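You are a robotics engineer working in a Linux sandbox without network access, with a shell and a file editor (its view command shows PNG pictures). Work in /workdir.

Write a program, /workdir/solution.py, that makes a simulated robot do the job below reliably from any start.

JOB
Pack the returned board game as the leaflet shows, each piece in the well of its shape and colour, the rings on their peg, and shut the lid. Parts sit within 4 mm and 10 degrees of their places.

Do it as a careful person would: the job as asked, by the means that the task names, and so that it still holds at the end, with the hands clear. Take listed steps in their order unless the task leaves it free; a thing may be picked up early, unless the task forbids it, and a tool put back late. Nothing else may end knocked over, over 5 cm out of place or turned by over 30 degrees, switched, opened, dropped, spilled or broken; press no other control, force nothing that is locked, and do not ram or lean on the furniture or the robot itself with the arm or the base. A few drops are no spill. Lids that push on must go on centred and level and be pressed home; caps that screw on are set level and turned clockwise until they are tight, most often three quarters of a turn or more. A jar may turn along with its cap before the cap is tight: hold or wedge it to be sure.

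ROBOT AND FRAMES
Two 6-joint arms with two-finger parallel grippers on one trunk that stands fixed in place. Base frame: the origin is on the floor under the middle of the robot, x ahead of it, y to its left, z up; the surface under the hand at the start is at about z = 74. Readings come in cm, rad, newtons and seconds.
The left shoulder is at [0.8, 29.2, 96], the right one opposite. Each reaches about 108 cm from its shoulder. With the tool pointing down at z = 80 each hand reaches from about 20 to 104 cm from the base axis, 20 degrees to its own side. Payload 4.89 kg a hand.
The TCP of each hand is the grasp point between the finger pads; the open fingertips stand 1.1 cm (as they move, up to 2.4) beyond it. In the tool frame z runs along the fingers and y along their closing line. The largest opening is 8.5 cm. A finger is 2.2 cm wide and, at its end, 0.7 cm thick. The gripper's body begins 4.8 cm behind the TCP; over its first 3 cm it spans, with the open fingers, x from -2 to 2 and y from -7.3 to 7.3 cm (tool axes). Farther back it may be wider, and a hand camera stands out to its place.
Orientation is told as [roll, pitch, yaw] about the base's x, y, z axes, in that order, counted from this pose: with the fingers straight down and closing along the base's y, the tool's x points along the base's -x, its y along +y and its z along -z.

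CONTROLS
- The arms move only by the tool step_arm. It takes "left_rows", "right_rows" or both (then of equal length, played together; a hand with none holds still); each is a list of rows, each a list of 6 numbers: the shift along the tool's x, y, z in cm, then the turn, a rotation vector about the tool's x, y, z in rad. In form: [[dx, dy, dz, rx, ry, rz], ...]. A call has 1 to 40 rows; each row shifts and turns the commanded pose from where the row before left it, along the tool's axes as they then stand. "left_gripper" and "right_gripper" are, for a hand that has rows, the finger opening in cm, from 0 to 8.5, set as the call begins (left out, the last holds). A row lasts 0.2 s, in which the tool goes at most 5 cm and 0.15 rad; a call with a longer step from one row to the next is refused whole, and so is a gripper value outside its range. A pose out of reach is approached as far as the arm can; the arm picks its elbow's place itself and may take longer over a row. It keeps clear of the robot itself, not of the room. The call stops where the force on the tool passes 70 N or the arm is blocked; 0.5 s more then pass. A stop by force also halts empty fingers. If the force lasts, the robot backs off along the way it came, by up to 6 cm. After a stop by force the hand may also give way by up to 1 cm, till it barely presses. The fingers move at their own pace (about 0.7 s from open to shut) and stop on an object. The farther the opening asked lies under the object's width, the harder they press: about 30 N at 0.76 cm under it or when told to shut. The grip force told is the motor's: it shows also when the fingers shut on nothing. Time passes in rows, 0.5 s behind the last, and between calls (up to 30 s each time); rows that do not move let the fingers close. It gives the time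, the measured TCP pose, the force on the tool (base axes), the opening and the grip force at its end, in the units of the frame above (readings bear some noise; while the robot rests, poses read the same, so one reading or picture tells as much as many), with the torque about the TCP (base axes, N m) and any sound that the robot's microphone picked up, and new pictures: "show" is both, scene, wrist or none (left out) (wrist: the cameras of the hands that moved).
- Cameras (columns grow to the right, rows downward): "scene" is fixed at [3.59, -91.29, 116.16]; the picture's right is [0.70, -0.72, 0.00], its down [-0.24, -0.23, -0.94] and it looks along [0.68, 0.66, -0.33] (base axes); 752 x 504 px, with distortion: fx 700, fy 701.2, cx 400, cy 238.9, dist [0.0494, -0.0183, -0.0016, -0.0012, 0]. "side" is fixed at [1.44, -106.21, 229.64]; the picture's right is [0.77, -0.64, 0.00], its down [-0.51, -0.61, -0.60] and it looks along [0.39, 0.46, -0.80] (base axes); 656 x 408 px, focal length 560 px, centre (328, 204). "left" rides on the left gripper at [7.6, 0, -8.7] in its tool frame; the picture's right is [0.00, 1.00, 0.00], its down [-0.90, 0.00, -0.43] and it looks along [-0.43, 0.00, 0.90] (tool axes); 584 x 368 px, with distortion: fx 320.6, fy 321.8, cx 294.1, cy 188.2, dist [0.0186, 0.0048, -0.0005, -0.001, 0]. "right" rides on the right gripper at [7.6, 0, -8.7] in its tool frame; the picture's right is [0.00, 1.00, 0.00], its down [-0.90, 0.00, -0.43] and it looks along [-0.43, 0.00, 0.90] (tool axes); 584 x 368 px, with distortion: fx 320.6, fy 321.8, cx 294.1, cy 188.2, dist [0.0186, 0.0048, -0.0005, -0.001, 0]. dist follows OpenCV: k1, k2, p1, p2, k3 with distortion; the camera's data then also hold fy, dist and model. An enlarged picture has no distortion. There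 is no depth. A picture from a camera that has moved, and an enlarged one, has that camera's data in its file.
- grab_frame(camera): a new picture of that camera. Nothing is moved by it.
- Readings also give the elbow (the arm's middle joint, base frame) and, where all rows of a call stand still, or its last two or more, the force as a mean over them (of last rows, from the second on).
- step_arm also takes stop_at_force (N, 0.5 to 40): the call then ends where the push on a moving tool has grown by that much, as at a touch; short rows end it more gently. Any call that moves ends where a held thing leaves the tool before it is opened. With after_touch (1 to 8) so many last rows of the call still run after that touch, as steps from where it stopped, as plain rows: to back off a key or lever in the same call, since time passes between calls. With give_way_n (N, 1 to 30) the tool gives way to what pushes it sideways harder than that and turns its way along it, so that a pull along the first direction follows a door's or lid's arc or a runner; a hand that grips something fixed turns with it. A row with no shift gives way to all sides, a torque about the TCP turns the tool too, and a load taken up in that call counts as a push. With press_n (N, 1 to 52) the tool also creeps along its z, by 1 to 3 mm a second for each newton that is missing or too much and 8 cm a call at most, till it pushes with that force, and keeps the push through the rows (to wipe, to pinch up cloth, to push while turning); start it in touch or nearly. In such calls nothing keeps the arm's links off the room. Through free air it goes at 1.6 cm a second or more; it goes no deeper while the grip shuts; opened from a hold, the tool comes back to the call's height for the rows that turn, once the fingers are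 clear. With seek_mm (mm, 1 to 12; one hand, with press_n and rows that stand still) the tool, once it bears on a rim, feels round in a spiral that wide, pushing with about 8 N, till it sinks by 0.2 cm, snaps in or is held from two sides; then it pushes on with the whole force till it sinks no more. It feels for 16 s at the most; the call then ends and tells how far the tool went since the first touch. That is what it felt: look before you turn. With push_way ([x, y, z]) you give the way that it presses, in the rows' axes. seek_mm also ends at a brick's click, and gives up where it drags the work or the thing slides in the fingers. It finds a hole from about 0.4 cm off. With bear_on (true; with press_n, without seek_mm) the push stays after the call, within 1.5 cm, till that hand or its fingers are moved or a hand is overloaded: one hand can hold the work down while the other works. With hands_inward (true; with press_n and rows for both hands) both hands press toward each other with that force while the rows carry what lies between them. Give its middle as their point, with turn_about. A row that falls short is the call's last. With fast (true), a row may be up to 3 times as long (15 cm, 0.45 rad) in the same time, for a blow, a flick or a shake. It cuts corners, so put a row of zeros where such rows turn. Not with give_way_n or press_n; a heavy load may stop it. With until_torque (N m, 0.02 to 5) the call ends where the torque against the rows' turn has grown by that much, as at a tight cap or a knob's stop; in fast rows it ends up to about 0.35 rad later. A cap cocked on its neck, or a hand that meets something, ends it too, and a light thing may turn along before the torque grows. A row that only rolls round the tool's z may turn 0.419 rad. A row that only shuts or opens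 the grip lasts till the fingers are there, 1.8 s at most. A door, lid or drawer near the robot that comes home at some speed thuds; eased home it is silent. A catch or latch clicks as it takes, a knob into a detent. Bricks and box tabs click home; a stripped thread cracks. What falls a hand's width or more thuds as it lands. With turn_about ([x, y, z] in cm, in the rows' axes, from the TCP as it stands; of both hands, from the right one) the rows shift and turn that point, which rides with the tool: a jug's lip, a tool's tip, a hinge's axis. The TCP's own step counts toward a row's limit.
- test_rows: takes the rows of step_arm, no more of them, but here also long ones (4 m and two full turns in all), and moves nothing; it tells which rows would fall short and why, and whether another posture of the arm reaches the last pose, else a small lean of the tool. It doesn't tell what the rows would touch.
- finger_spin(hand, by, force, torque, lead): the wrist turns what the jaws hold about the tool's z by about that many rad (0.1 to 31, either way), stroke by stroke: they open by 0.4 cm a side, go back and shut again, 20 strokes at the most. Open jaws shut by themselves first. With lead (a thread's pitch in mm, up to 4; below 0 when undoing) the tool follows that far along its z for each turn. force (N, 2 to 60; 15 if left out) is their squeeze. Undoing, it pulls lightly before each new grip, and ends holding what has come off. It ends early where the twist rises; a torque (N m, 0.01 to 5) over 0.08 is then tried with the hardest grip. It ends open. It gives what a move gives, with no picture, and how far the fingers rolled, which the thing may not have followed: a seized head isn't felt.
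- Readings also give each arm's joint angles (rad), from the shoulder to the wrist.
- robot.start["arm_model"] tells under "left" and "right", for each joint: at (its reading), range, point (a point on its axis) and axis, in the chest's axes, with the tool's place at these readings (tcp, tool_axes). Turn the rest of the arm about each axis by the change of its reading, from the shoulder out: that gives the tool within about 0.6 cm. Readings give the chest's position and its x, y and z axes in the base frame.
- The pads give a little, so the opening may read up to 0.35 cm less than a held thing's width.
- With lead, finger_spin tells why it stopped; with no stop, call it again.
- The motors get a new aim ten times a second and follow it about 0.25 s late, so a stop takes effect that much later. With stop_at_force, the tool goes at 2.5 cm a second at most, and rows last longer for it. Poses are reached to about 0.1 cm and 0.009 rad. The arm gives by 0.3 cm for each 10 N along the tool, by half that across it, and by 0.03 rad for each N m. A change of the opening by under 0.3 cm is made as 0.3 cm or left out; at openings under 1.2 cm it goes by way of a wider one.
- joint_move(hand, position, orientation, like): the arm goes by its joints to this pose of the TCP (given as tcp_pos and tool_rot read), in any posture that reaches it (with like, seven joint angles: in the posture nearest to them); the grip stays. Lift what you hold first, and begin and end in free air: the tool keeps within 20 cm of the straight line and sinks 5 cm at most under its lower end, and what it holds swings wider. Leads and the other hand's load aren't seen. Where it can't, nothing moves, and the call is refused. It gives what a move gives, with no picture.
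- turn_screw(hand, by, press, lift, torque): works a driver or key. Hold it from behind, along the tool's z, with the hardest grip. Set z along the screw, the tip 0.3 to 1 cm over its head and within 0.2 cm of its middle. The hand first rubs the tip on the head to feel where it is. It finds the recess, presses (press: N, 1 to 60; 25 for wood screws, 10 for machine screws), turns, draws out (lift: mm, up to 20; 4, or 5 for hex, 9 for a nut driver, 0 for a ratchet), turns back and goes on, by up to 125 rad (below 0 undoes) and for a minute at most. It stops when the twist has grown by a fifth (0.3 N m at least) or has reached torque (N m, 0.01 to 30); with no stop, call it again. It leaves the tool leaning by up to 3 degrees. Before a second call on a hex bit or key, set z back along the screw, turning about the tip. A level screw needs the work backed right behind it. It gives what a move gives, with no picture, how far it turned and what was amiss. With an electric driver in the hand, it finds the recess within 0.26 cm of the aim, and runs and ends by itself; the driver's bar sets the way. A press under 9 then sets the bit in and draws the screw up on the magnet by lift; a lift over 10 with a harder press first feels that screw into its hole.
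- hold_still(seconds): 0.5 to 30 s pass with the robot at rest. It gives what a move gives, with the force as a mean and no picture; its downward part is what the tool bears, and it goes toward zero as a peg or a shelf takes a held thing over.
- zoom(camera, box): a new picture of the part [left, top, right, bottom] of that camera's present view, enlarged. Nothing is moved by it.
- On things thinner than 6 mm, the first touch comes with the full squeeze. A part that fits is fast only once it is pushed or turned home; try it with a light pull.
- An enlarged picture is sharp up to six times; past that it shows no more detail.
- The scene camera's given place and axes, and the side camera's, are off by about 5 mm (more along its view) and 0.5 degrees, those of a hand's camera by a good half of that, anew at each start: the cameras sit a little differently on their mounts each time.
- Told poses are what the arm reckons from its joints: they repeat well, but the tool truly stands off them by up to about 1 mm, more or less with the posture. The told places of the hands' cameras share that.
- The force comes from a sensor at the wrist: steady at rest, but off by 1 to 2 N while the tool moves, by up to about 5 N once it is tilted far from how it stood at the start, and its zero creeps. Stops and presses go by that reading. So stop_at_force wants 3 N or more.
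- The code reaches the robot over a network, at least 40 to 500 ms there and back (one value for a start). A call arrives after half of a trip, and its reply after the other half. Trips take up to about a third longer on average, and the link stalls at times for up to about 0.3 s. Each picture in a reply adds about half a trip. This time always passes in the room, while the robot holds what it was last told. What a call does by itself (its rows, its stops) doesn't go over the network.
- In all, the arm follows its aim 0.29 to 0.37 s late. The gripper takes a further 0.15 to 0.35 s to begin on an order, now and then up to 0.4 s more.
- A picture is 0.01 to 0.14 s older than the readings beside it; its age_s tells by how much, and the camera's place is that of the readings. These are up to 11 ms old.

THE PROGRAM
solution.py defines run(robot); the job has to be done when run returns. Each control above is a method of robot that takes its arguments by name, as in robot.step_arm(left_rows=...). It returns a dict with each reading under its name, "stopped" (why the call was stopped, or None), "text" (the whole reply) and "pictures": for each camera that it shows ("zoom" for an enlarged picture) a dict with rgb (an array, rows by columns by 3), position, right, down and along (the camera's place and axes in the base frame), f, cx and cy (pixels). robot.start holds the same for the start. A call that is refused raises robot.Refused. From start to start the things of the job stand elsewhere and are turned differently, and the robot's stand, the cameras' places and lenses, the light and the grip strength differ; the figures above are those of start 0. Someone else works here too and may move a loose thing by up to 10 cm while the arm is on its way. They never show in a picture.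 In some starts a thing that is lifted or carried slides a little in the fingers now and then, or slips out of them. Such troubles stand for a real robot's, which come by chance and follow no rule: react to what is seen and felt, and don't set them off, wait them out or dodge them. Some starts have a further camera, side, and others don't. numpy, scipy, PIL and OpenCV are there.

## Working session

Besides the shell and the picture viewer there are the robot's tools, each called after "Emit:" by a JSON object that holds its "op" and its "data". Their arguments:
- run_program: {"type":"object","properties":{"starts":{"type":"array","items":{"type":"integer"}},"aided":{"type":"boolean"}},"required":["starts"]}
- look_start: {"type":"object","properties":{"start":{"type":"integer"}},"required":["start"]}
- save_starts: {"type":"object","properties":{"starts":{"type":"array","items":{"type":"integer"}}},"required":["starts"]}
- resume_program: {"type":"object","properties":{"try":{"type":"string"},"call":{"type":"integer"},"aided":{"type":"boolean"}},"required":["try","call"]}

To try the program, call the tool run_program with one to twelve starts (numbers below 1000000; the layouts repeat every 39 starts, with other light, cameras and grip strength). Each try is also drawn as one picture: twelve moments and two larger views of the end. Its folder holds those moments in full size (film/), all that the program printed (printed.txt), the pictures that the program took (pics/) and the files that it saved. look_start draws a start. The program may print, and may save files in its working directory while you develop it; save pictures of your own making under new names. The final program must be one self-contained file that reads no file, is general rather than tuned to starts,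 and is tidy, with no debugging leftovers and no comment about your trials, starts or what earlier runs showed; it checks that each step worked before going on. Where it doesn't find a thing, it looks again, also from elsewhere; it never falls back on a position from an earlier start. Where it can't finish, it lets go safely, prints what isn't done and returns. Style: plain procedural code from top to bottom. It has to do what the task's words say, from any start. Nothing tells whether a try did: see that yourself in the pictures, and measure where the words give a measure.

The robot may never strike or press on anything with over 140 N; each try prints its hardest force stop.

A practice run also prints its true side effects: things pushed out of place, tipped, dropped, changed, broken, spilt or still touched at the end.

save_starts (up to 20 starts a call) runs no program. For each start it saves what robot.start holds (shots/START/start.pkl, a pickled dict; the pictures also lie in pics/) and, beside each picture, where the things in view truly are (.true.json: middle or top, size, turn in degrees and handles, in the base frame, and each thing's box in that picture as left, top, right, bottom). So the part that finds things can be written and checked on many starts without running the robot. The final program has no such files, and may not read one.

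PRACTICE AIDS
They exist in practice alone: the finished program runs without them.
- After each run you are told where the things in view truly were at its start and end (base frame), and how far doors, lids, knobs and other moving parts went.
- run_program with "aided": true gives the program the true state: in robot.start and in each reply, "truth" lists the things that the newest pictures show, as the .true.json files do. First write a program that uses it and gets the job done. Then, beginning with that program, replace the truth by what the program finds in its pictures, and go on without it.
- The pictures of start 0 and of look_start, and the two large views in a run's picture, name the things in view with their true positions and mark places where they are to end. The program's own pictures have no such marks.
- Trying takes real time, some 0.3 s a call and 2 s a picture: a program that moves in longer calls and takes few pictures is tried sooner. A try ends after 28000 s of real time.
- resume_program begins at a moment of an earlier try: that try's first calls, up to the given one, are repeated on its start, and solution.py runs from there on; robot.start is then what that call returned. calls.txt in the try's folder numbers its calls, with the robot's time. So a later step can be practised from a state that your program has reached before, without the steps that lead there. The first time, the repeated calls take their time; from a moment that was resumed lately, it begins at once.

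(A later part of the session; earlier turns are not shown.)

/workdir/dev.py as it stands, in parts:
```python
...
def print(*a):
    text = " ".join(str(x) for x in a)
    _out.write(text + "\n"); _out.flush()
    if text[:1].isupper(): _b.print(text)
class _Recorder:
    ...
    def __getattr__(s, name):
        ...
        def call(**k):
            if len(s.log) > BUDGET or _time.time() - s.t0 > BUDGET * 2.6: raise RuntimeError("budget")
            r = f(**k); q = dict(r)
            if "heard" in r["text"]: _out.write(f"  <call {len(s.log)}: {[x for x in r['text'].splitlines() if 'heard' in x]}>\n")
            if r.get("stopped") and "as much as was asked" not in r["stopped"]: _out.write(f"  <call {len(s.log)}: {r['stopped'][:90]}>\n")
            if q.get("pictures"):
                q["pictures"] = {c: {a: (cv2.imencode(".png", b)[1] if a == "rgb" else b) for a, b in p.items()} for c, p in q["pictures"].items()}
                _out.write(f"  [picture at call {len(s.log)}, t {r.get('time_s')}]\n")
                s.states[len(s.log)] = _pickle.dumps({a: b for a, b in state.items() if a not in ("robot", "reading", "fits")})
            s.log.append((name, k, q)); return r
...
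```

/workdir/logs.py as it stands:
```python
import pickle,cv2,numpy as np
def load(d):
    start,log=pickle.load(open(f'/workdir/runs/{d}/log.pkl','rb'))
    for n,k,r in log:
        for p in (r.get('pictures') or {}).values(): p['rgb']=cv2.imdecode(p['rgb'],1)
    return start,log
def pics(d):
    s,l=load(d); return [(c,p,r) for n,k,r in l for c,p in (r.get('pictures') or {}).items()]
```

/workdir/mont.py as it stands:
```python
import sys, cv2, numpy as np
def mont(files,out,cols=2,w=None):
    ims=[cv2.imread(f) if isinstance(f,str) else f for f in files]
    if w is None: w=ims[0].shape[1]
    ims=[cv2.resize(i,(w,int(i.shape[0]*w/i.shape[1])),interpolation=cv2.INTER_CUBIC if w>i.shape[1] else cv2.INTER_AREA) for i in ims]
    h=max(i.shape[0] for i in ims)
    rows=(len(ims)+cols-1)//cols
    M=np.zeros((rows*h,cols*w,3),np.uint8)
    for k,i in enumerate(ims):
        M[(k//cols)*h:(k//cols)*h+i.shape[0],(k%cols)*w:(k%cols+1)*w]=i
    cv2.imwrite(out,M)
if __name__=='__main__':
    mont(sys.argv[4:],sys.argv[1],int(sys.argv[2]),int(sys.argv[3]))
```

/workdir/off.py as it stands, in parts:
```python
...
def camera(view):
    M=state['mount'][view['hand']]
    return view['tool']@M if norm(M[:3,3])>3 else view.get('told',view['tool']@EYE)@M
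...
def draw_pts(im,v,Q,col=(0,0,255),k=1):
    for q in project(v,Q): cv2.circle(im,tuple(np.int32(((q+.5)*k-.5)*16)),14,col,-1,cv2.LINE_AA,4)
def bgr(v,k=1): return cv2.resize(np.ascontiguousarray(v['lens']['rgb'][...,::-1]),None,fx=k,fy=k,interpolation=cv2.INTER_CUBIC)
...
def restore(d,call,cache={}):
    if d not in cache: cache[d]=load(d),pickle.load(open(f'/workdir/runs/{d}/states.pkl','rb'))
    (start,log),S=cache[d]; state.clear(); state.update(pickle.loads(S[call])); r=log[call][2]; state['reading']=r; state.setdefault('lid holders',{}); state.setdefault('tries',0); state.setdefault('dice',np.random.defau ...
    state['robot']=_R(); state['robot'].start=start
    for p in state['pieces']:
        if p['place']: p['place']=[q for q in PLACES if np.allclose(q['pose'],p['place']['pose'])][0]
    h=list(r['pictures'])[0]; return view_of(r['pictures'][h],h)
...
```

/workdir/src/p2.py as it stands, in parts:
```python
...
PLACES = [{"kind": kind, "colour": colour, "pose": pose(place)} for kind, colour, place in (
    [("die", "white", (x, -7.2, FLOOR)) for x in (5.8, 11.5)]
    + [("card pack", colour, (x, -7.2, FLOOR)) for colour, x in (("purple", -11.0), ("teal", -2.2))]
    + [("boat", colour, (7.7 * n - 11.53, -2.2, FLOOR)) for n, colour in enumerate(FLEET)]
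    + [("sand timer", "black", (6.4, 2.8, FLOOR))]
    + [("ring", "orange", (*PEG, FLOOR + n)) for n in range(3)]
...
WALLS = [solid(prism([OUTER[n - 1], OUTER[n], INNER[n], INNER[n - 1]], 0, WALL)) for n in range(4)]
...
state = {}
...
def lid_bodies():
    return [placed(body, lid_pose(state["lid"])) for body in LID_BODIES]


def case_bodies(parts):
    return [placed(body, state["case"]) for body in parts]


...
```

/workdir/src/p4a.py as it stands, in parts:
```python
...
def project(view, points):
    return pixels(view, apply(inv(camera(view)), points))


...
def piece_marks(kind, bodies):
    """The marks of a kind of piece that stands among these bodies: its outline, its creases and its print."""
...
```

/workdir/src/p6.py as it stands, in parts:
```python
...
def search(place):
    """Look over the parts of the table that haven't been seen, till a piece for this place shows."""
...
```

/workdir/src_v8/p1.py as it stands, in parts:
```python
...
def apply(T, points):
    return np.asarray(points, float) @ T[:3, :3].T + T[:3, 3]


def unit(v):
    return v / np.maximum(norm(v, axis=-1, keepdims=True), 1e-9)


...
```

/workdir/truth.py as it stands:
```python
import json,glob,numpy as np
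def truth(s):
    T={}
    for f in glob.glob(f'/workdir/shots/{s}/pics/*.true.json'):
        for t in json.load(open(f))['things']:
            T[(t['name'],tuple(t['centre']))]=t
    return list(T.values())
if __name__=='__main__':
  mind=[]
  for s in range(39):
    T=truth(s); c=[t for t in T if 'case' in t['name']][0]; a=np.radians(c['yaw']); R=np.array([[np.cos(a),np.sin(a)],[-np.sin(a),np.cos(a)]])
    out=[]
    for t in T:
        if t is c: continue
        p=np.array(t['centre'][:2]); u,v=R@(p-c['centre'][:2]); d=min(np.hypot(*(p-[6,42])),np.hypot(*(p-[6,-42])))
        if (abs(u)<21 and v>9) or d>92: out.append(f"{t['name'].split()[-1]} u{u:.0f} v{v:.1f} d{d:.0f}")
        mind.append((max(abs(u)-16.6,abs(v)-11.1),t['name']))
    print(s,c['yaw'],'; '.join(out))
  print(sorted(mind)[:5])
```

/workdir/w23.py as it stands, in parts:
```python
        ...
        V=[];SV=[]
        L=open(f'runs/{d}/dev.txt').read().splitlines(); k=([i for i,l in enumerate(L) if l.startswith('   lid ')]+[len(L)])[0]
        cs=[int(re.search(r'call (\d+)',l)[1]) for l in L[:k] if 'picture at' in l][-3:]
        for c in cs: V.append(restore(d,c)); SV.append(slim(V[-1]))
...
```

Emit:
{"op": "run_program", "data": {"starts": [60,62,64,65,67,69,71,72,76,78], "aided": true}}

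```text
start 60: the program ran to its end; ended at 1552 s after 531 calls; force stops 0; side effects: none; picture: runs/035_start60/film.png
truly, at the start (base frame, cm): wooden game case middle [78.1, -5.5, 76.2], turned -89.0 degrees; purple card pack middle [63.3, 35.9, 76.1], turned -8.0 degrees; teal card pack middle [70.7, -30.0, 76.1], turned 64.0 degrees; white die middle [82.8, 23.4, 74.9], turned -99.0 degrees; white die middle [95.8, 43.0, 74.9], turned 166.0 degrees; red boat middle [62.2, 14.6, 75.3], turned 128.0 degrees; blue boat middle [83.5, -40.1, 75.3], turned -23.0 degrees; green boat middle [84.8, 31.0, 75.3], turned -168.0 degrees; yellow boat middle [99.8, -19.6, 75.3], turned 108.0 degrees; island tile middle [63.8, 30.4, 74.9], turned -104.0 degrees; island tile middle [59.1, -26.8, 74.9], turned -81.0 degrees; island tile middle [92.6, 35.0, 74.9], turned -8.0 degrees; life ring middle [75.3, 21.1, 74.5], turned 28.0 degrees; life ring middle [62.1, 22.9, 74.5], turned -142.0 degrees; life ring middle [63.1, -39.9, 74.5], turned -132.0 degrees; sand timer middle [70.2, -42.0, 76.2], turned -27.0 degrees
truly, at the end (base frame, cm): wooden game case middle [78.1, -5.5, 76.2], turned -89.0 degrees; purple card pack middle [70.8, 5.3, 76.7], turned -89.0 degrees; teal card pack middle [70.8, -3.4, 76.7], turned 91.0 degrees; white die middle [71.0, -11.5, 75.5], turned -89.0 degrees; white die middle [71.0, -17.1, 75.5], turned -179.0 degrees; red boat middle [75.8, 5.9, 75.9], turned -89.0 degrees; blue boat middle [75.8, -1.7, 75.9], turned -89.0 degrees; green boat middle [76.0, -9.5, 75.9], turned -90.0 degrees; yellow boat middle [76.1, -17.1, 75.9], turned -89.0 degrees; island tile middle [80.8, 6.3, 75.5], turned -89.0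 degrees; island tile middle [80.9, -6.9, 75.5], turned -90.0 degrees; island tile middle [80.9, -0.3, 75.5], turned -29.0 degrees; life ring middle [82.2, -17.1, 77.1], turned 29.0 degrees; life ring middle [82.2, -17.1, 76.1], turned -141.0 degrees; life ring middle [82.3, -17.1, 75.1], turned -132.0 degrees; sand timer middle [81.0, -11.8, 76.8], turned -29.0 degrees
Took 1502 s real, 531 calls

start 62: the program ran to its end; ended at 2055 s after 658 calls; force stops 0; side effects: none; picture: runs/035_start62/film.png
truly, at the start (base frame, cm): wooden game case middle [80.8, -0.6, 76.2], turned -86.0 degrees; purple card pack middle [65.6, 34.5, 76.1], turned 50.0 degrees; teal card pack middle [69.8, -32.1, 76.1], turned -19.0 degrees; white die middle [71.5, 54.8, 74.9], turned 180.0 degrees; white die middle [78.9, 26.4, 74.9], turned 179.0 degrees; red boat middle [85.6, 38.8, 75.3], turned 91.0 degrees; blue boat middle [75.7, -23.2, 75.3], turned -98.0 degrees; green boat middle [66.2, 21.8, 75.3], turned -120.0 degrees; yellow boat middle [96.5, -42.0, 75.3], turned 84.0 degrees; island tile middle [59.9, 14.1, 74.9], turned 139.0 degrees; island tile middle [110.1, -24.0, 74.9], turned -144.0 degrees; island tile middle [74.1, 31.8, 74.9], turned 83.0 degrees; life ring middle [59.6, 21.8, 74.5], turned 79.0 degrees; life ring middle [87.5, 28.8, 74.5], turned -42.0 degrees; life ring middle [82.7, -45.8, 74.5], turned -27.0 degrees; sand timer middle [69.6, -25.9, 76.2], turned 132.0 degrees
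truly, at the end (base frame, cm): wooden game case middle [80.8, -0.6, 76.2], turned -86.0 degrees; purple card pack middle [73.0, 9.9, 76.7], turned 94.0 degrees; teal card pack middle [73.5, 1.1, 76.7], turned -86.0 degrees; white die middle [74.4, -12.6, 75.5], turned -176.0 degrees; white die middle [74.0, -6.8, 75.5], turned -176.0 degrees; red boat middle [77.9, 10.7, 75.9], turned -87.0 degrees; blue boat middle [78.4, 3.1, 75.9], turned -86.0 degrees; green boat middle [78.8, -4.7, 75.9], turned -86.0 degrees; yellow boat middle [79.4, -12.2, 75.9], turned -86.0 degrees; island tile middle [82.9, 11.4, 75.5], turned 153.0 degrees; island tile middle [83.7, -1.8, 75.5], turned 94.0 degrees; island tile middle [83.4, 4.8, 75.5], turned 93.0 degrees; life ring middle [85.5, -11.9, 76.1], turned 82.0 degrees; life ring middle [85.5, -12.0, 77.1], turned -38.0 degrees; life ring middle [85.5, -11.9, 75.1], turned -24.0 degrees; sand timer middle [84.0, -6.8, 76.8], turned 153.0 degrees
The green island slipped out of the fingers.
Took 1908 s real, 658 calls

start 64: the program ran to its end; ended at 1412 s after 511 calls; force stops 0; side effects: none; picture: runs/035_start64/film.png
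truly, at the start (base frame, cm): wooden game case middle [68.9, 5.7, 76.2], turned -92.0 degrees; purple card pack middle [70.2, 42.4, 76.1], turned 36.0 degrees; teal card pack middle [94.0, -17.6, 76.1], turned 76.0 degrees; white die middle [59.8, 47.4, 74.9], turned 80.0 degrees; white die middle [73.3, 56.1, 74.9], turned -13.0 degrees; red boat middle [64.6, 54.5, 75.3], turned 4.0 degrees; blue boat middle [68.1, -26.0, 75.3], turned 73.0 degrees; green boat middle [77.4, 37.4, 75.3], turned -111.0 degrees; yellow boat middle [67.0, -43.6, 75.3], turned -143.0 degrees; island tile middle [58.9, 28.6, 74.9], turned -3.0 degrees; island tile middle [58.8, -25.0, 74.9], turned -8.0 degrees; island tile middle [83.8, 43.4, 74.9], turned 117.0 degrees; life ring middle [61.3, 36.4, 74.5], turned 89.0 degrees; life ring middle [91.4, 46.1, 74.5], turned 92.0 degrees; life ring middle [70.8, -34.7, 74.5], turned -114.0 degrees; sand timer middle [81.8, -29.4, 76.2], turned 51.0 degrees
truly, at the end (base frame, cm): wooden game case middle [68.9, 5.7, 76.2], turned -92.0 degrees; purple card pack middle [62.0, 17.0, 76.7], turned 88.0 degrees; teal card pack middle [61.7, 8.1, 76.7], turned 89.0 degrees; white die middle [61.5, 0.1, 75.5], turned 88.0 degrees; white die middle [61.4, -5.6, 75.5], turned -2.0 degrees; red boat middle [67.1, 17.2, 75.9], turned -92.0 degrees; blue boat middle [66.7, 9.6, 75.9], turned -92.0 degrees; green boat middle [66.6, 1.9, 75.9], turned -92.0 degrees; yellow boat middle [66.4, -5.8, 75.9], turned -92.0 degrees; island tile middle [71.8, 10.7, 75.5], turned -32.0 degrees; island tile middle [72.1, 17.4, 75.5], turned -32.0 degrees; island tile middle [71.7, 4.1, 75.5], turned 149.0 degrees; life ring middle [72.6, -6.1, 76.1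], turned 89.0 degrees; life ring middle [72.6, -6.0, 77.1], turned 105.0 degrees; life ring middle [72.6, -6.1, 75.1], turned -116.0 degrees; sand timer middle [71.6, -0.9, 76.8], turned 28.0 degrees
Took 1322 s real, 511 calls

start 65: the program ran to its end; ended at 1612 s after 587 calls; force stops 0; side effects: none; picture: runs/035_start65/film.png
truly, at the start (base frame, cm): wooden game case middle [79.1, -7.0, 76.2], turned -89.0 degrees; purple card pack middle [79.1, 16.5, 76.1], turned -10.0 degrees; teal card pack middle [82.2, -36.5, 76.1], turned -162.0 degrees; white die middle [63.9, 11.7, 74.9], turned 100.0 degrees; white die middle [80.3, 26.7, 74.9], turned -114.0 degrees; red boat middle [64.4, 25.9, 75.3], turned 172.0 degrees; blue boat middle [74.6, -39.8, 75.3], turned -120.0 degrees; green boat middle [93.4, 29.9, 75.3], turned 132.0 degrees; yellow boat middle [81.2, -45.1, 75.3], turned -154.0 degrees; island tile middle [87.6, 17.1, 74.9], turned -30.0 degrees; island tile middle [90.2, -37.6, 74.9], turned 93.0 degrees; island tile middle [66.8, 37.6, 74.9], turned 135.0 degrees; life ring middle [86.1, 28.8, 74.5], turned -165.0 degrees; life ring middle [67.4, 17.9, 74.5], turned 4.0 degrees; life ring middle [66.6, -40.8, 74.5], turned 80.0 degrees; sand timer middle [70.2, -48.3, 76.2], turned 59.0 degrees
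truly, at the end (base frame, cm): wooden game case middle [79.1, -7.0, 76.2], turned -89.0 degrees; purple card pack middle [71.8, 3.8, 76.7], turned -89.0 degrees; teal card pack middle [71.9, -4.9, 76.7], turned -89.0 degrees; white die middle [72.1, -18.6, 75.5], turned 90.0 degrees; white die middle [71.9, -13.0, 75.5], turned -89.0 degrees; red boat middle [76.7, 4.4, 75.9], turned -91.0 degrees; blue boat middle [76.9, -3.4, 75.9], turned -90.0 degrees; green boat middle [76.9, -11.1, 75.9], turned -89.0 degrees; yellow boat middle [77.2, -18.6, 75.9], turned -88.0 degrees; island tile middle [81.7, 4.9, 75.5], turned -29.0 degrees; island tile middle [81.9, -8.4, 75.5], turned 91.0 degrees; island tile middle [81.9, -1.8, 75.5], turned 151.0 degrees; life ring middle [83.3, -18.5, 77.1], turned -164.0 degrees; life ring middle [83.4, -18.6, 76.1], turned 4.0 degrees; life ring middle [83.4, -18.5, 75.1], turned 80.0 degrees; sand timer middle [82.1, -13.4, 76.8], turned 31.0 degrees
The red boat slipped out of the fingers.
The blue boat slipped out of the fingers.
The blue boat slipped out of the fingers.
Took 1524 s real, 587 calls

start 67: the program ran to its end; ended at 2191 s after 747 calls; force stops 0; side effects: none; picture: runs/035_start67/film.png
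truly, at the start (base frame, cm): wooden game case middle [73.9, 2.2, 76.2], turned -91.0 degrees; purple card pack middle [85.8, 36.0, 76.1], turned 166.0 degrees; teal card pack middle [58.1, -35.5, 76.1], turned 25.0 degrees; white die middle [62.5, 50.3, 74.9], turned 145.0 degrees; white die middle [75.0, 49.3, 74.9], turned -74.0 degrees; red boat middle [56.4, 35.7, 75.3], turned -114.0 degrees; blue boat middle [93.4, -35.4, 75.3], turned -59.0 degrees; green boat middle [57.0, 46.0, 75.3], turned -112.0 degrees; yellow boat middle [83.8, -49.6, 75.3], turned -114.0 degrees; island tile middle [75.2, 41.5, 74.9], turned -162.0 degrees; island tile middle [57.3, -5.0, 74.9], turned 148.0 degrees; island tile middle [71.8, 26.8, 74.9], turned -97.0 degrees; life ring middle [86.0, 49.6, 74.5], turned 21.0 degrees; life ring middle [79.7, 30.2, 74.5], turned 51.0 degrees; life ring middle [101.1, -18.1, 74.5], turned -89.0 degrees; sand timer middle [70.6, -31.3, 76.2], turned 129.0 degrees
truly, at the end (base frame, cm): wooden game case middle [73.9, 2.2, 76.2], turned -92.0 degrees; purple card pack middle [67.0, 13.3, 76.7], turned 89.0 degrees; teal card pack middle [66.7, 4.6, 76.7], turned 89.0 degrees; white die middle [66.5, -3.4, 75.5], turned 179.0 degrees; white die middle [66.4, -9.1, 75.5], turned -91.0 degrees; red boat middle [72.0, 13.8, 75.9], turned -92.0 degrees; blue boat middle [71.9, 6.1, 75.9], turned -92.0 degrees; green boat middle [71.6, -1.7, 75.9], turned -92.0 degrees; yellow boat middle [71.5, -9.3, 75.9], turned -92.0 degrees; island tile middle [76.7, 0.7, 75.5], turned 148.0 degrees; island tile middle [76.9, 7.3, 75.5], turned 149.0 degrees; island tile middle [77.0, 13.9, 75.5], turned -92.0 degrees; life ring middle [77.6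, -9.5, 76.1], turned 21.0 degrees; life ring middle [77.6, -9.5, 75.1], turned 67.0 degrees; life ring middle [77.6, -9.5, 77.1], turned 106.0 degrees; sand timer middle [76.6, -4.2, 76.8], turned 148.0 degrees
Took 2238 s real, 747 calls

start 69: the program ran to its end; ended at 2550 s after 778 calls; force stops 0; side effects: none; picture: runs/035_start69/film.png
truly, at the start (base frame, cm): wooden game case middle [71.5, -10.0, 76.2], turned -90.0 degrees; purple card pack middle [54.6, 24.6, 76.1], turned -111.0 degrees; teal card pack middle [75.1, -46.6, 76.1], turned -134.0 degrees; white die middle [54.5, 3.0, 74.9], turned -54.0 degrees; white die middle [65.5, 25.9, 74.9], turned -2.0 degrees; red boat middle [80.0, 17.3, 75.3], turned 48.0 degrees; blue boat middle [56.7, -32.8, 75.3], turned -135.0 degrees; green boat middle [90.7, -3.8, 75.3], turned -94.0 degrees; yellow boat middle [85.7, -47.6, 75.3], turned -99.0 degrees; island tile middle [83.8, 24.2, 74.9], turned 19.0 degrees; island tile middle [62.2, -56.2, 74.9], turned 96.0 degrees; island tile middle [63.5, 34.4, 74.9], turned -162.0 degrees; life ring middle [90.9, 31.0, 74.5], turned 9.0 degrees; life ring middle [54.8, 13.7, 74.5], turned -127.0 degrees; life ring middle [61.7, -47.6, 74.5], turned -17.0 degrees; sand timer middle [66.7, -33.8, 76.2], turned -94.0 degrees
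truly, at the end (base frame, cm): wooden game case middle [71.5, -9.9, 76.2], turned -90.0 degrees; purple card pack middle [64.3, 1.1, 76.7], turned -91.0 degrees; teal card pack middle [64.3, -7.7, 76.7], turned -90.0 degrees; white die middle [64.3, -15.8, 75.5], turned -90.0 degrees; white die middle [64.3, -21.5, 75.5], turned 0.0 degrees; red boat middle [69.3, 1.5, 75.9], turned -90.0 degrees; blue boat middle [69.3, -6.2, 75.9], turned -89.0 degrees; green boat middle [69.3, -13.9, 75.9], turned -90.0 degrees; yellow boat middle [69.3, -21.5, 75.9], turned -91.0 degrees; island tile middle [74.4, 1.8, 75.5], turned 30.0 degrees; island tile middle [74.2, -11.4, 75.5], turned 90.0 degrees; island tile middle [74.3, -4.7, 75.5], turned -150.0 degrees; life ring middle [75.4, -21.6, 77.1], turned -1.0 degrees; life ring middle [75.5, -21.5, 76.1], turned -124.0 degrees; life ring middle [75.5, -21.6, 75.1], turned -30.0 degrees; sand timer middle [74.3, -16.4, 76.8], turned 150.0 degrees
The white die slipped out of the fingers.
Took 2490 s real, 778 calls

start 71: the program ran to its end; ended at 1236 s after 488 calls; force stops 0; side effects: none; picture: runs/035_start71/film.png
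truly, at the start (base frame, cm): wooden game case middle [69.3, -9.3, 76.2], turned -91.0 degrees; purple card pack middle [74.4, 30.1, 76.1], turned -51.0 degrees; teal card pack middle [72.8, -41.5, 76.1], turned -170.0 degrees; white die middle [73.0, 13.2, 74.9], turned 124.0 degrees; white die middle [60.3, 40.1, 74.9], turned 34.0 degrees; red boat middle [66.9, 14.6, 75.3], turned 130.0 degrees; blue boat middle [58.7, -30.7, 75.3], turned -158.0 degrees; green boat middle [55.9, 19.9, 75.3], turned 88.0 degrees; yellow boat middle [79.2, -51.5, 75.3], turned -171.0 degrees; island tile middle [76.6, 46.6, 74.9], turned 99.0 degrees; island tile middle [88.7, -57.7, 74.9], turned 3.0 degrees; island tile middle [68.4, 38.1, 74.9], turned -3.0 degrees; life ring middle [82.5, 28.0, 74.5], turned 72.0 degrees; life ring middle [79.8, 37.2, 74.5], turned -149.0 degrees; life ring middle [76.5, -58.5, 74.5], turned 40.0 degrees; sand timer middle [69.6, -32.7, 76.2], turned 8.0 degrees
truly, at the end (base frame, cm): wooden game case middle [69.3, -9.3, 76.2], turned -91.0 degrees; purple card pack middle [62.4, 1.7, 76.7], turned -91.0 degrees; teal card pack middle [62.1, -6.9, 76.7], turned -91.0 degrees; white die middle [62.1, -15.0, 75.5], turned 89.0 degrees; white die middle [62.0, -20.6, 75.5], turned -1.0 degrees; red boat middle [67.4, 2.2, 75.9], turned -91.0 degrees; blue boat middle [67.3, -5.5, 75.9], turned -91.0 degrees; green boat middle [67.1, -13.1, 75.9], turned -91.0 degrees; yellow boat middle [66.9, -20.8, 75.9], turned -92.0 degrees; island tile middle [72.2, -4.3, 75.5], turned 88.0 degrees; island tile middle [72.1, -10.8, 75.5], turned -31.0 degrees; island tile middle [72.4, 2.4, 75.5], turned -31.0 degrees; life ring middle [73.0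, -21.1, 76.1], turned 59.0 degrees; life ring middle [73.1, -21.0, 77.1], turned -150.0 degrees; life ring middle [73.1, -21.1, 75.1], turned 43.0 degrees; sand timer middle [72.0, -15.8, 76.8], turned 29.0 degrees
Took 1194 s real, 488 calls

start 72: the program ran to its end; ended at 1328 s after 492 calls; force stops 0; side effects: none; picture: runs/035_start72/film.png
truly, at the start (base frame, cm): wooden game case middle [81.5, 5.0, 76.2], turned -90.0 degrees; purple card pack middle [92.0, 39.3, 76.1], turned -124.0 degrees; teal card pack middle [82.2, -36.9, 76.1], turned 171.0 degrees; white die middle [67.5, 24.1, 74.9], turned -156.0 degrees; white die middle [77.3, 34.6, 74.9], turned -71.0 degrees; red boat middle [78.3, 26.7, 75.3], turned -68.0 degrees; blue boat middle [65.5, -4.8, 75.3], turned 29.0 degrees; green boat middle [71.4, 29.6, 75.3], turned -102.0 degrees; yellow boat middle [75.6, -44.4, 75.3], turned -158.0 degrees; island tile middle [69.5, 37.3, 74.9], turned 150.0 degrees; island tile middle [101.3, -7.5, 74.9], turned -24.0 degrees; island tile middle [82.8, 59.6, 74.9], turned 85.0 degrees; life ring middle [74.9, 47.3, 74.5], turned 101.0 degrees; life ring middle [81.0, 42.6, 74.5], turned 62.0 degrees; life ring middle [94.4, -43.4, 74.5], turned 104.0 degrees; sand timer middle [86.6, -31.7, 76.2], turned -162.0 degrees
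truly, at the end (base frame, cm): wooden game case middle [81.5, 5.0, 76.2], turned -90.0 degrees; purple card pack middle [74.3, 16.0, 76.7], turned -89.0 degrees; teal card pack middle [74.3, 7.2, 76.7], turned 90.0 degrees; white die middle [74.3, -0.8, 75.5], turned -180.0 degrees; white die middle [74.3, -6.6, 75.5], turned -90.0 degrees; red boat middle [79.3, 16.5, 75.9], turned -90.0 degrees; blue boat middle [79.3, 8.8, 75.9], turned -90.0 degrees; green boat middle [79.3, 1.1, 75.9], turned -90.0 degrees; yellow boat middle [79.3, -6.5, 75.9], turned -90.0 degrees; island tile middle [84.3, 16.8, 75.5], turned 150.0 degrees; island tile middle [84.3, 3.6, 75.5], turned -30.0 degrees; island tile middle [84.3, 10.2, 75.5], turned 90.0 degrees; life ring middle [85.6, -6.6, 77.1], turned 103.0 degrees; life ring middle [85.5, -6.6, 76.1], turned 31.0 degrees; life ring middle [85.5, -6.7, 75.1], turned 105.0 degrees; sand timer middle [84.3, -1.4, 76.8], turned -150.0 degrees
Took 1339 s real, 492 calls

start 76: the program ran to its end; ended at 2243 s after 785 calls; force stops 0; side effects: none; picture: runs/035_start76/film.png
truly, at the start (base frame, cm): wooden game case middle [68.2, -6.7, 76.2], turned -90.0 degrees; purple card pack middle [64.7, 30.0, 76.1], turned -104.0 degrees; teal card pack middle [77.6, -39.5, 76.1], turned -126.0 degrees; white die middle [68.7, 16.4, 74.9], turned -29.0 degrees; white die middle [88.1, 20.0, 74.9], turned 35.0 degrees; red boat middle [70.7, 33.5, 75.3], turned 124.0 degrees; blue boat middle [70.3, -38.5, 75.3], turned -40.0 degrees; green boat middle [61.2, 36.5, 75.3], turned 174.0 degrees; yellow boat middle [62.3, -34.3, 75.3], turned -112.0 degrees; island tile middle [80.5, 25.1, 74.9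], turned -47.0 degrees; island tile middle [79.3, -29.4, 74.9], turned -62.0 degrees; island tile middle [60.6, 17.0, 74.9], turned 45.0 degrees; life ring middle [65.0, 43.8, 74.5], turned 6.0 degrees; life ring middle [76.8, 47.2, 74.5], turned -71.0 degrees; life ring middle [80.5, -58.8, 74.5], turned 17.0 degrees; sand timer middle [94.5, -28.2, 76.2], turned 5.0 degrees
truly, at the end (base frame, cm): wooden game case middle [68.3, -6.8, 76.2], turned -91.0 degrees; purple card pack middle [61.2, 4.3, 76.7], turned -91.0 degrees; teal card pack middle [61.1, -4.5, 76.7], turned -91.0 degrees; white die middle [61.0, -12.5, 75.5], turned 0.0 degrees; white die middle [61.0, -18.3, 75.5], turned -1.0 degrees; red boat middle [66.3, 4.8, 75.9], turned -91.0 degrees; blue boat middle [66.2, -3.0, 75.9], turned -91.0 degrees; green boat middle [66.0, -10.7, 75.9], turned -93.0 degrees; yellow boat middle [65.9, -18.5, 75.9], turned -90.0 degrees; island tile middle [71.1, -1.7, 75.5], turned -31.0 degrees; island tile middle [71.1, -8.3, 75.5], turned -91.0 degrees; island tile middle [71.3, 4.9, 75.5], turned 30.0 degrees; life ring middle [72.2, -18.5, 76.1], turned -24.0 degrees; life ring middle [72.1, -18.5, 77.1], turned -71.0 degrees; life ring middle [72.1, -18.6, 75.1], turned 16.0 degrees; sand timer middle [71.0, -13.3, 76.8], turned 150.0 degrees
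The red beacon slipped out of the fingers.
Took 2208 s real, 785 calls

start 78: the program ran to its end; ended at 1882 s after 671 calls; force stops 0; side effects: none; picture: runs/035_start78/film.png
truly, at the start (base frame, cm): wooden game case middle [71.5, -15.0, 76.2], turned -90.0 degrees; purple card pack middle [61.4, 21.5, 76.1], turned 69.0 degrees; teal card pack middle [78.1, -55.4, 76.1], turned 179.0 degrees; white die middle [84.0, 6.4, 74.9], turned -100.0 degrees; white die middle [70.0, 6.5, 74.9], turned -115.0 degrees; red boat middle [55.5, 4.1, 75.3], turned -101.0 degrees; blue boat middle [103.5, -30.5, 75.3], turned 103.0 degrees; green boat middle [80.3, 16.1, 75.3], turned 93.0 degrees; yellow boat middle [60.6, -61.8, 75.3], turned 124.0 degrees; island tile middle [54.5, -10.8, 74.9], turned -28.0 degrees; island tile middle [64.7, -38.4, 74.9], turned -59.0 degrees; island tile middle [73.3, 16.1, 74.9], turned 96.0 degrees; life ring middle [87.8, 16.2, 74.5], turned -134.0 degrees; life ring middle [71.7, 24.6, 74.5], turned 10.0 degrees; life ring middle [58.3, -45.3, 74.5], turned 139.0 degrees; sand timer middle [74.0, -50.0, 76.2], turned -94.0 degrees
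truly, at the end (base frame, cm): wooden game case middle [71.5, -15.0, 76.2], turned -90.0 degrees; purple card pack middle [64.3, -4.0, 76.7], turned 91.0 degrees; teal card pack middle [64.3, -12.8, 76.7], turned 90.0 degrees; white die middle [64.2, -26.5, 75.5], turned -90.0 degrees; white die middle [64.2, -20.9, 75.5], turned -90.0 degrees; red boat middle [69.3, -3.5, 75.9], turned -90.0 degrees; blue boat middle [69.3, -11.2, 75.9], turned -90.0 degrees; green boat middle [69.3, -18.9, 75.9], turned -90.0 degrees; yellow boat middle [69.3, -26.5, 75.9], turned -90.0 degrees; island tile middle [74.4, -16.4, 75.5], turned -30.0 degrees; island tile middle [74.3, -9.8, 75.5], turned -30.0 degrees; island tile middle [74.2, -3.2, 75.5], turned 90.0 degrees; life ring middle [75.5, -26.6, 77.1], turned -119.0 degrees; life ring middle [75.6, -26.6, 76.1], turned -39.0 degrees; life ring middle [75.6, -26.6, 75.1], turned 140.0 degrees; sand timer middle [74.4, -21.4, 76.8], turned -90.0 degrees
The white die slipped out of the fingers.
The orange ring slipped out of the fingers.
The yellow beacon slipped out of the fingers.
Took 1802 s real, 671 calls
```

```bash
cd /workdir && for d in runs/035*; do echo $d cock $(grep -c TESTCOCK $d/dev.txt) doubt $(grep -c doubt $d/dev.txt) examine $(grep -c "^   examine" $d/dev.txt) kept $(grep -c "^   kept" $d/dev.txt) badgrip $(grep -c "bad grip" $d/dev.txt) noplan $(grep -c "no plan" $d/dev.txt) $(grep "^   gap" $d/dev.txt | cut -c1-12) $(grep -c STUCK $d/dev.txt); done; cat > w26.py <<'E'
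exec(open('off.py').read())
import re,os
ims=[]
for d in sorted(os.listdir('runs')):
    if d[:3]!=sys.argv[1]: continue
    L=open(f'runs/{d}/dev.txt').read().splitlines(); k=([i for i,l in enumerate(L) if l.startswith('   lid ')]+[len(L)])[0]
    cs=[int(re.search(r'call (\d+)',l)[1]) for l in L[:k] if 'picture at' in l][-3:]
    V=[restore(d,c) for c in cs]
    for place in PLACES[-4:]:
        T=state['case']@place['pose']; m=piece_marks('beacon',lid_bodies()+case_bodies(WALLS))
        v=max(V,key=lambda v:len(m(v,T))*(1.3-unit(camera(v)[:3,3]-T[:3,3])[2])); im=bgr(v,2)
        draw_pts(im,v,apply(T,m(v,T)[::3,:3]),(255,0,255),2)
        x,y=np.int32(project(v,apply(T,[0,0,2]))*2); h=62
        im=cv2.copyMakeBorder(im,h,h,h,h,0)[y:y+2*h,x:x+2*h].copy(); cv2.putText(im,d[-2:],(3,14),0,0.5,(0,0,255),1); ims.append(im)
    restore.__defaults__[0].clear()
mont(ims,'v/a.png',8,180)
E
OMP_NUM_THREADS=1 python3 w26.py 035
```

```text
runs/035_start60 cock 2 doubt 1 examine 4 kept 0 badgrip 0 noplan 1 gap 0.157 0
runs/035_start62 cock 6 doubt 2 examine 18 kept 0 badgrip 0 noplan 3 gap 0.097 0
runs/035_start64 cock 3 doubt 1 examine 6 kept 0 badgrip 0 noplan 0 gap 0.097 0
runs/035_start65 cock 6 doubt 3 examine 14 kept 0 badgrip 0 noplan 0 gap 0.207 0
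runs/035_start67 cock 7 doubt 2 examine 16 kept 0 badgrip 0 noplan 1 gap 0.147 0
runs/035_start69 cock 6 doubt 2 examine 22 kept 0 badgrip 1 noplan 4 gap 0.147 0
runs/035_start71 cock 4 doubt 2 examine 6 kept 0 badgrip 0 noplan 0 gap 0.167 0
runs/035_start72 cock 1 doubt 0 examine 2 kept 0 badgrip 0 noplan 1 gap 0.167 0
runs/035_start76 cock 5 doubt 0 examine 24 kept 1 badgrip 1 noplan 4 gap 0.137 0
runs/035_start78 cock 3 doubt 4 examine 18 kept 0 badgrip 0 noplan 1 gap 0.107 0
```

View /workdir/v/a.png

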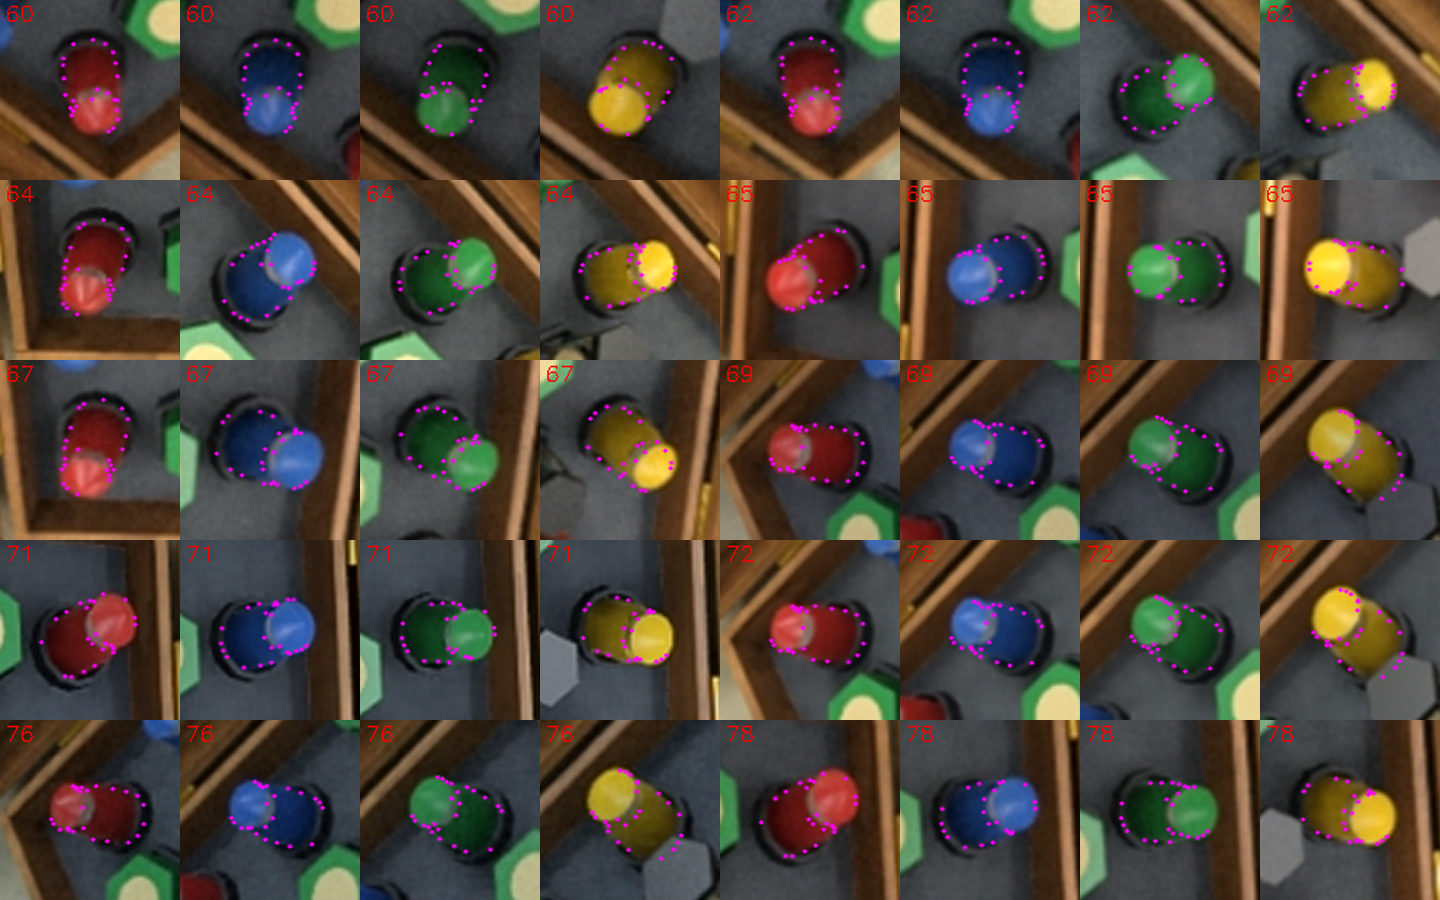

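```bash
cd /workdir && cp -r src src_v9; f() { grep -v "picture at" runs/$1/dev.txt | grep -v "^   case" | cut -c1-150 | grep -B$3 -A$4 "$2"; }; f 035_start76 "^   kept" 8 6; echo ....; f 035_start76 "bad grip" 5 6;  echo ....; f 035_start69 "bad grip" 5 6; echo ....; for d in runs/03[45]*; do f $(basename $d) "^   grip 0.[0-4]" 2 5; done; echo; echo natural doubts; for d in runs/03[45]*; do f $(basename $d) "doubt" 4 3 | grep -v "^--" | awk '{a[NR]=$0} /doubt/{if (a[NR-1] !~ /TESTCOCK/) print a[NR-4]"\n"a[NR-3]"\n"a[NR-1]}'; done
```

```text
   seated 0.98 0.72 [0.01 0.15] card pack
   seated 1.0 0.76 [-0.07 -0.08] die
   seated 1.02 0.81 [-0.06 -0.06] die
   seated 0.49 0.3 [-0.06 -0.1 ] sand timer
   sand [22.6 26.1]
   examine sand timer black 6 0.38 [ -6.3 -17.9   2.2] 116
   sand [38.7 22.9]
   examine sand timer black 8 0.23 [ -0.4 -18.1   2.1] 52
   kept
   no plan [(array([77.,  0.]), np.float64(0.71))]
   dig 4.36 0.0
   fit 0.7 False 0.11
   take left [77.1  0.4] 0.71 0.11 0.03 10 8.5
   short False [ 0.05 -0.03  0.33] 0.35
  <call 501: stopped in row 5 (left hand): the held thing left the tool; the commanded pose is now the >
....
   dig 4.36 0.0
   fit 0.7 False 0.11
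   take left [77.1  0.4] 0.71 0.11 0.03 10 8.5
   short False [ 0.05 -0.03  0.33] 0.35
  <call 501: stopped in row 5 (left hand): the held thing left the tool; the commanded pose is now the >
   bad grip stopped in row 5 (left hand):  3.79 0.2 [0.06 0.01 0.92]
   examine beacon red 3 0.78 [-9.2  9.3  1.7] 86
   examine beacon red 5 0.72 [-9.2  9.3  1.8] 88
   no plan [(array([77.,  0.]), np.float64(0.72))]
   dig 4.37 0.0
   fit 0.73 False 0.05
   take left [77.1  0.2] 0.72 0.05 0.02 2 9.0
....
   examine sand timer black 3 0.6 [4.1 2.  3.5] 146
   sand [3.3 0. ]
   examine sand timer black 5 0.66 [3.9 1.2 2.8] 56
   fit 0.58 False 0.05
   take right [ 73.8 -15.4] 0.66 0.05 0.07 8 6.3
   bad grip None 2.19 0.4 [-0.03 -0.01  0.06]
   sand [4.3 0.2]
   examine sand timer black 3 0.65 [4.  1.3 2.9] 59
   sand [ 0.4 20.2]
   examine sand timer black 5 0.68 [4.3 1.5 2.6] 92
   fit 0.73 False 0.07
   take right [ 74.5 -15.9] 0.68 0.07 0.02 48 12.6
....
   fit 0.65 True 0.03
   take right [68.8  2.2] 0.47 0.58 0.18 0 0.3
   grip 0.0 [ 0.  0. -0.]
   load 0.07 0.55 0.58 1.0 [0.49 0.04 0.19] [0.   0.06 0.  ]
   TESTCOCK [-0.48 -0.05] [-0.49 -0.06  0.68]
white die 173.1
   fit 0.89 True 0.0
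   take left [71.9 42.5] 0.82 0.05 0.11 0 1.1
   fit 0.61 False 0.1
   take right [ 95.4 -25. ] 0.68 0.1 0.03 10 6.8
   grip 0.25 [-0.05 -0.02  0.01]
   load 0.41 0.6 0.51 0.65 [-0.    0.04  0.01] [ 0.   -0.02  0.  ]
   relayed [74.   6.6 75.1] 0.0
   examine beacon red 3 0.63 [23.6  9.4  2.1] 16
   examine beacon red 5 0.71 [23.3 10.1  1.1] 91
   fit 0.65 False 0.16
   take right [75.1  5.2] 0.73 0.14 0.05 2 4.1
   short True [0.   0.04 0.01] 0.35
   grip 0.28 [ 0.13  0.01 -0.  ]
   load 0.09 0.63 0.6 0.79 [-0.07  0.02  0.14] [-0.   0.1  0. ]
   relayed [69.5 23.9 75. ] 0.0
   examine beacon red 3 0.72 [-32.8   1.3   0.9] 103
   examine beacon red 5 0.71 [-32.8   1.2   1.1] 91
   fit 0.85 False 0.1
   take left [69.5 23.9] 0.71 0.1 0.01 48 8.8
   grip 0.27 [-0.13 -0.02  0.14]
   load 0.48 0.65 0.85 [-0.07 -0.01 -0.06] [ 0.    0.01 -0.  ]
   load 0.7 0.77 0.74 [-0.07 -0.01 -0.06] [ 0.    0.01 -0.  ]
   entry [ 0.06 -0.03  1.08]
   down stopped in row 10 [ 0.04 -0.02  0.19] 0.09
   seated 0.87 0.52 [-0.01  0.06] beacon
   fit 0.75 False 0.04
   take left [66.1 10.6] 0.74 0.04 0.01 40 7.0
   grip 0.44 [-0.    0.03 -0.  ]
   load 0.42 0.54 0.61 0.77 [ 0.01 -0.02  0.01] [ 0.   -0.02  0.  ]
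   relayed [65.9 24.  74. ] 1.0
   fit 0.88 True 0.0
   take right [66. 24.] 0.79 0.14 0.03 8 1.7
   grip 0.84 [ 0.01 -0.   -0.  ]

natural doubts
   load 0.51 0.82 0.64 [-0.01  0.01  0.25] [ 0.   -0.01  0.  ]
   load 0.9 [-0.01  0.    0.25] [-0.   -0.01  0.  ]
   down stopped in row 8  [-0.03  0.05  0.49] 0.25
   load 0.59 0.59 0.66 0.92 [-0. -0.  0.] [-0.  0.  0.]
   load 0.63 0.79 0.58 [-0.06 -0.01  0.18] [-0.   -0.04  0.  ]
   down stopped in row 7  [ 0.   -0.06  0.53] 0.18
   load 0.33 0.83 [-0.    0.01  1.15] [ 0. -0. -0.]
   load 0.95 [-0.    0.01  1.15] [ 0. -0. -0.]
   down stopped in row 10 [-0.02  0.03  0.04] 1.15
```

```bash
cd /workdir && python3 - <<'E'
import re,glob,numpy as np
D=[];S=[];fa=0
for f in sorted(glob.glob('runs/035*/dev.txt')):
    L=[l for l in open(f).read().splitlines() if 'picture at' not in l and not l.startswith('   case')]
    for i,l in enumerate(L):
        if l.startswith('   down'):
            z=float(re.findall(r'\[([^\]]*)\]',l)[0].split()[2]); s=float(l.split()[-1]); D.append((z,s))
            if z>0.3: print(f[5:16],[x for x in L[:i] if x[0].islower()][-1],l)
        if l.startswith('   seated') and L[i+1].startswith('   examine') and 'TESTCOCK' not in L[i-1]: print(f[5:16],l,'|',L[i+1],'|',L[i+2])
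D=np.array(D); print(len(D),np.percentile(D[:,0],[0,1,5,50,95,99,100]),np.percentile(D[:,1],[50,90,95,99,100]))
E
```

```text
035_start62    seated 1.02 0.98 [ 0.03 -0.08] card pack |    examine card pack purple 4 0.62 [-11.1  -7.2   2.7] 0 |    examine card pack purple 6 0.67 [-11.   -7.2   2.7] 0
035_start67    seated 0.62 0.84 [0.02 0.07] die |    examine die white 6 0.64 [ 5.6 -7.1  2. ] 38 |    examine die white 8 0.61 [ 5.5 -7.3  2. ] 39
035_start69    seated 1.0 0.98 [ 0.07 -0.04] card pack |    examine card pack purple 4 0.62 [-11.1  -7.2   2.6] 0 |    examine card pack purple 6 0.69 [-11.   -7.1   2.7] 0
035_start69 yellow boat 963.3    down stopped in row 8  [-0.03  0.05  0.49] 0.25
035_start69    seated 0.81 1.06 [-0.2  -0.02] die |    examine die white 6 0.67 [ 5.8 -7.1  1.9] 29 |    examine die white 8 0.65 [ 5.7 -7.2  1.9] 29
035_start76 orange ring 833.0    down stopped in row 7  [0.06 0.02 3.43] 0.0
035_start76 orange ring 833.0    down stopped in row 7  [0.03 0.   3.46] 0.0
035_start78 white die 131.4    down stopped in row 7  [ 0.   -0.06  0.53] 0.18
183 [-0.76   -0.3368 -0.09    0.      0.079   1.052   3.46  ] [0.    0.068 0.139 0.587 1.15 ]
```

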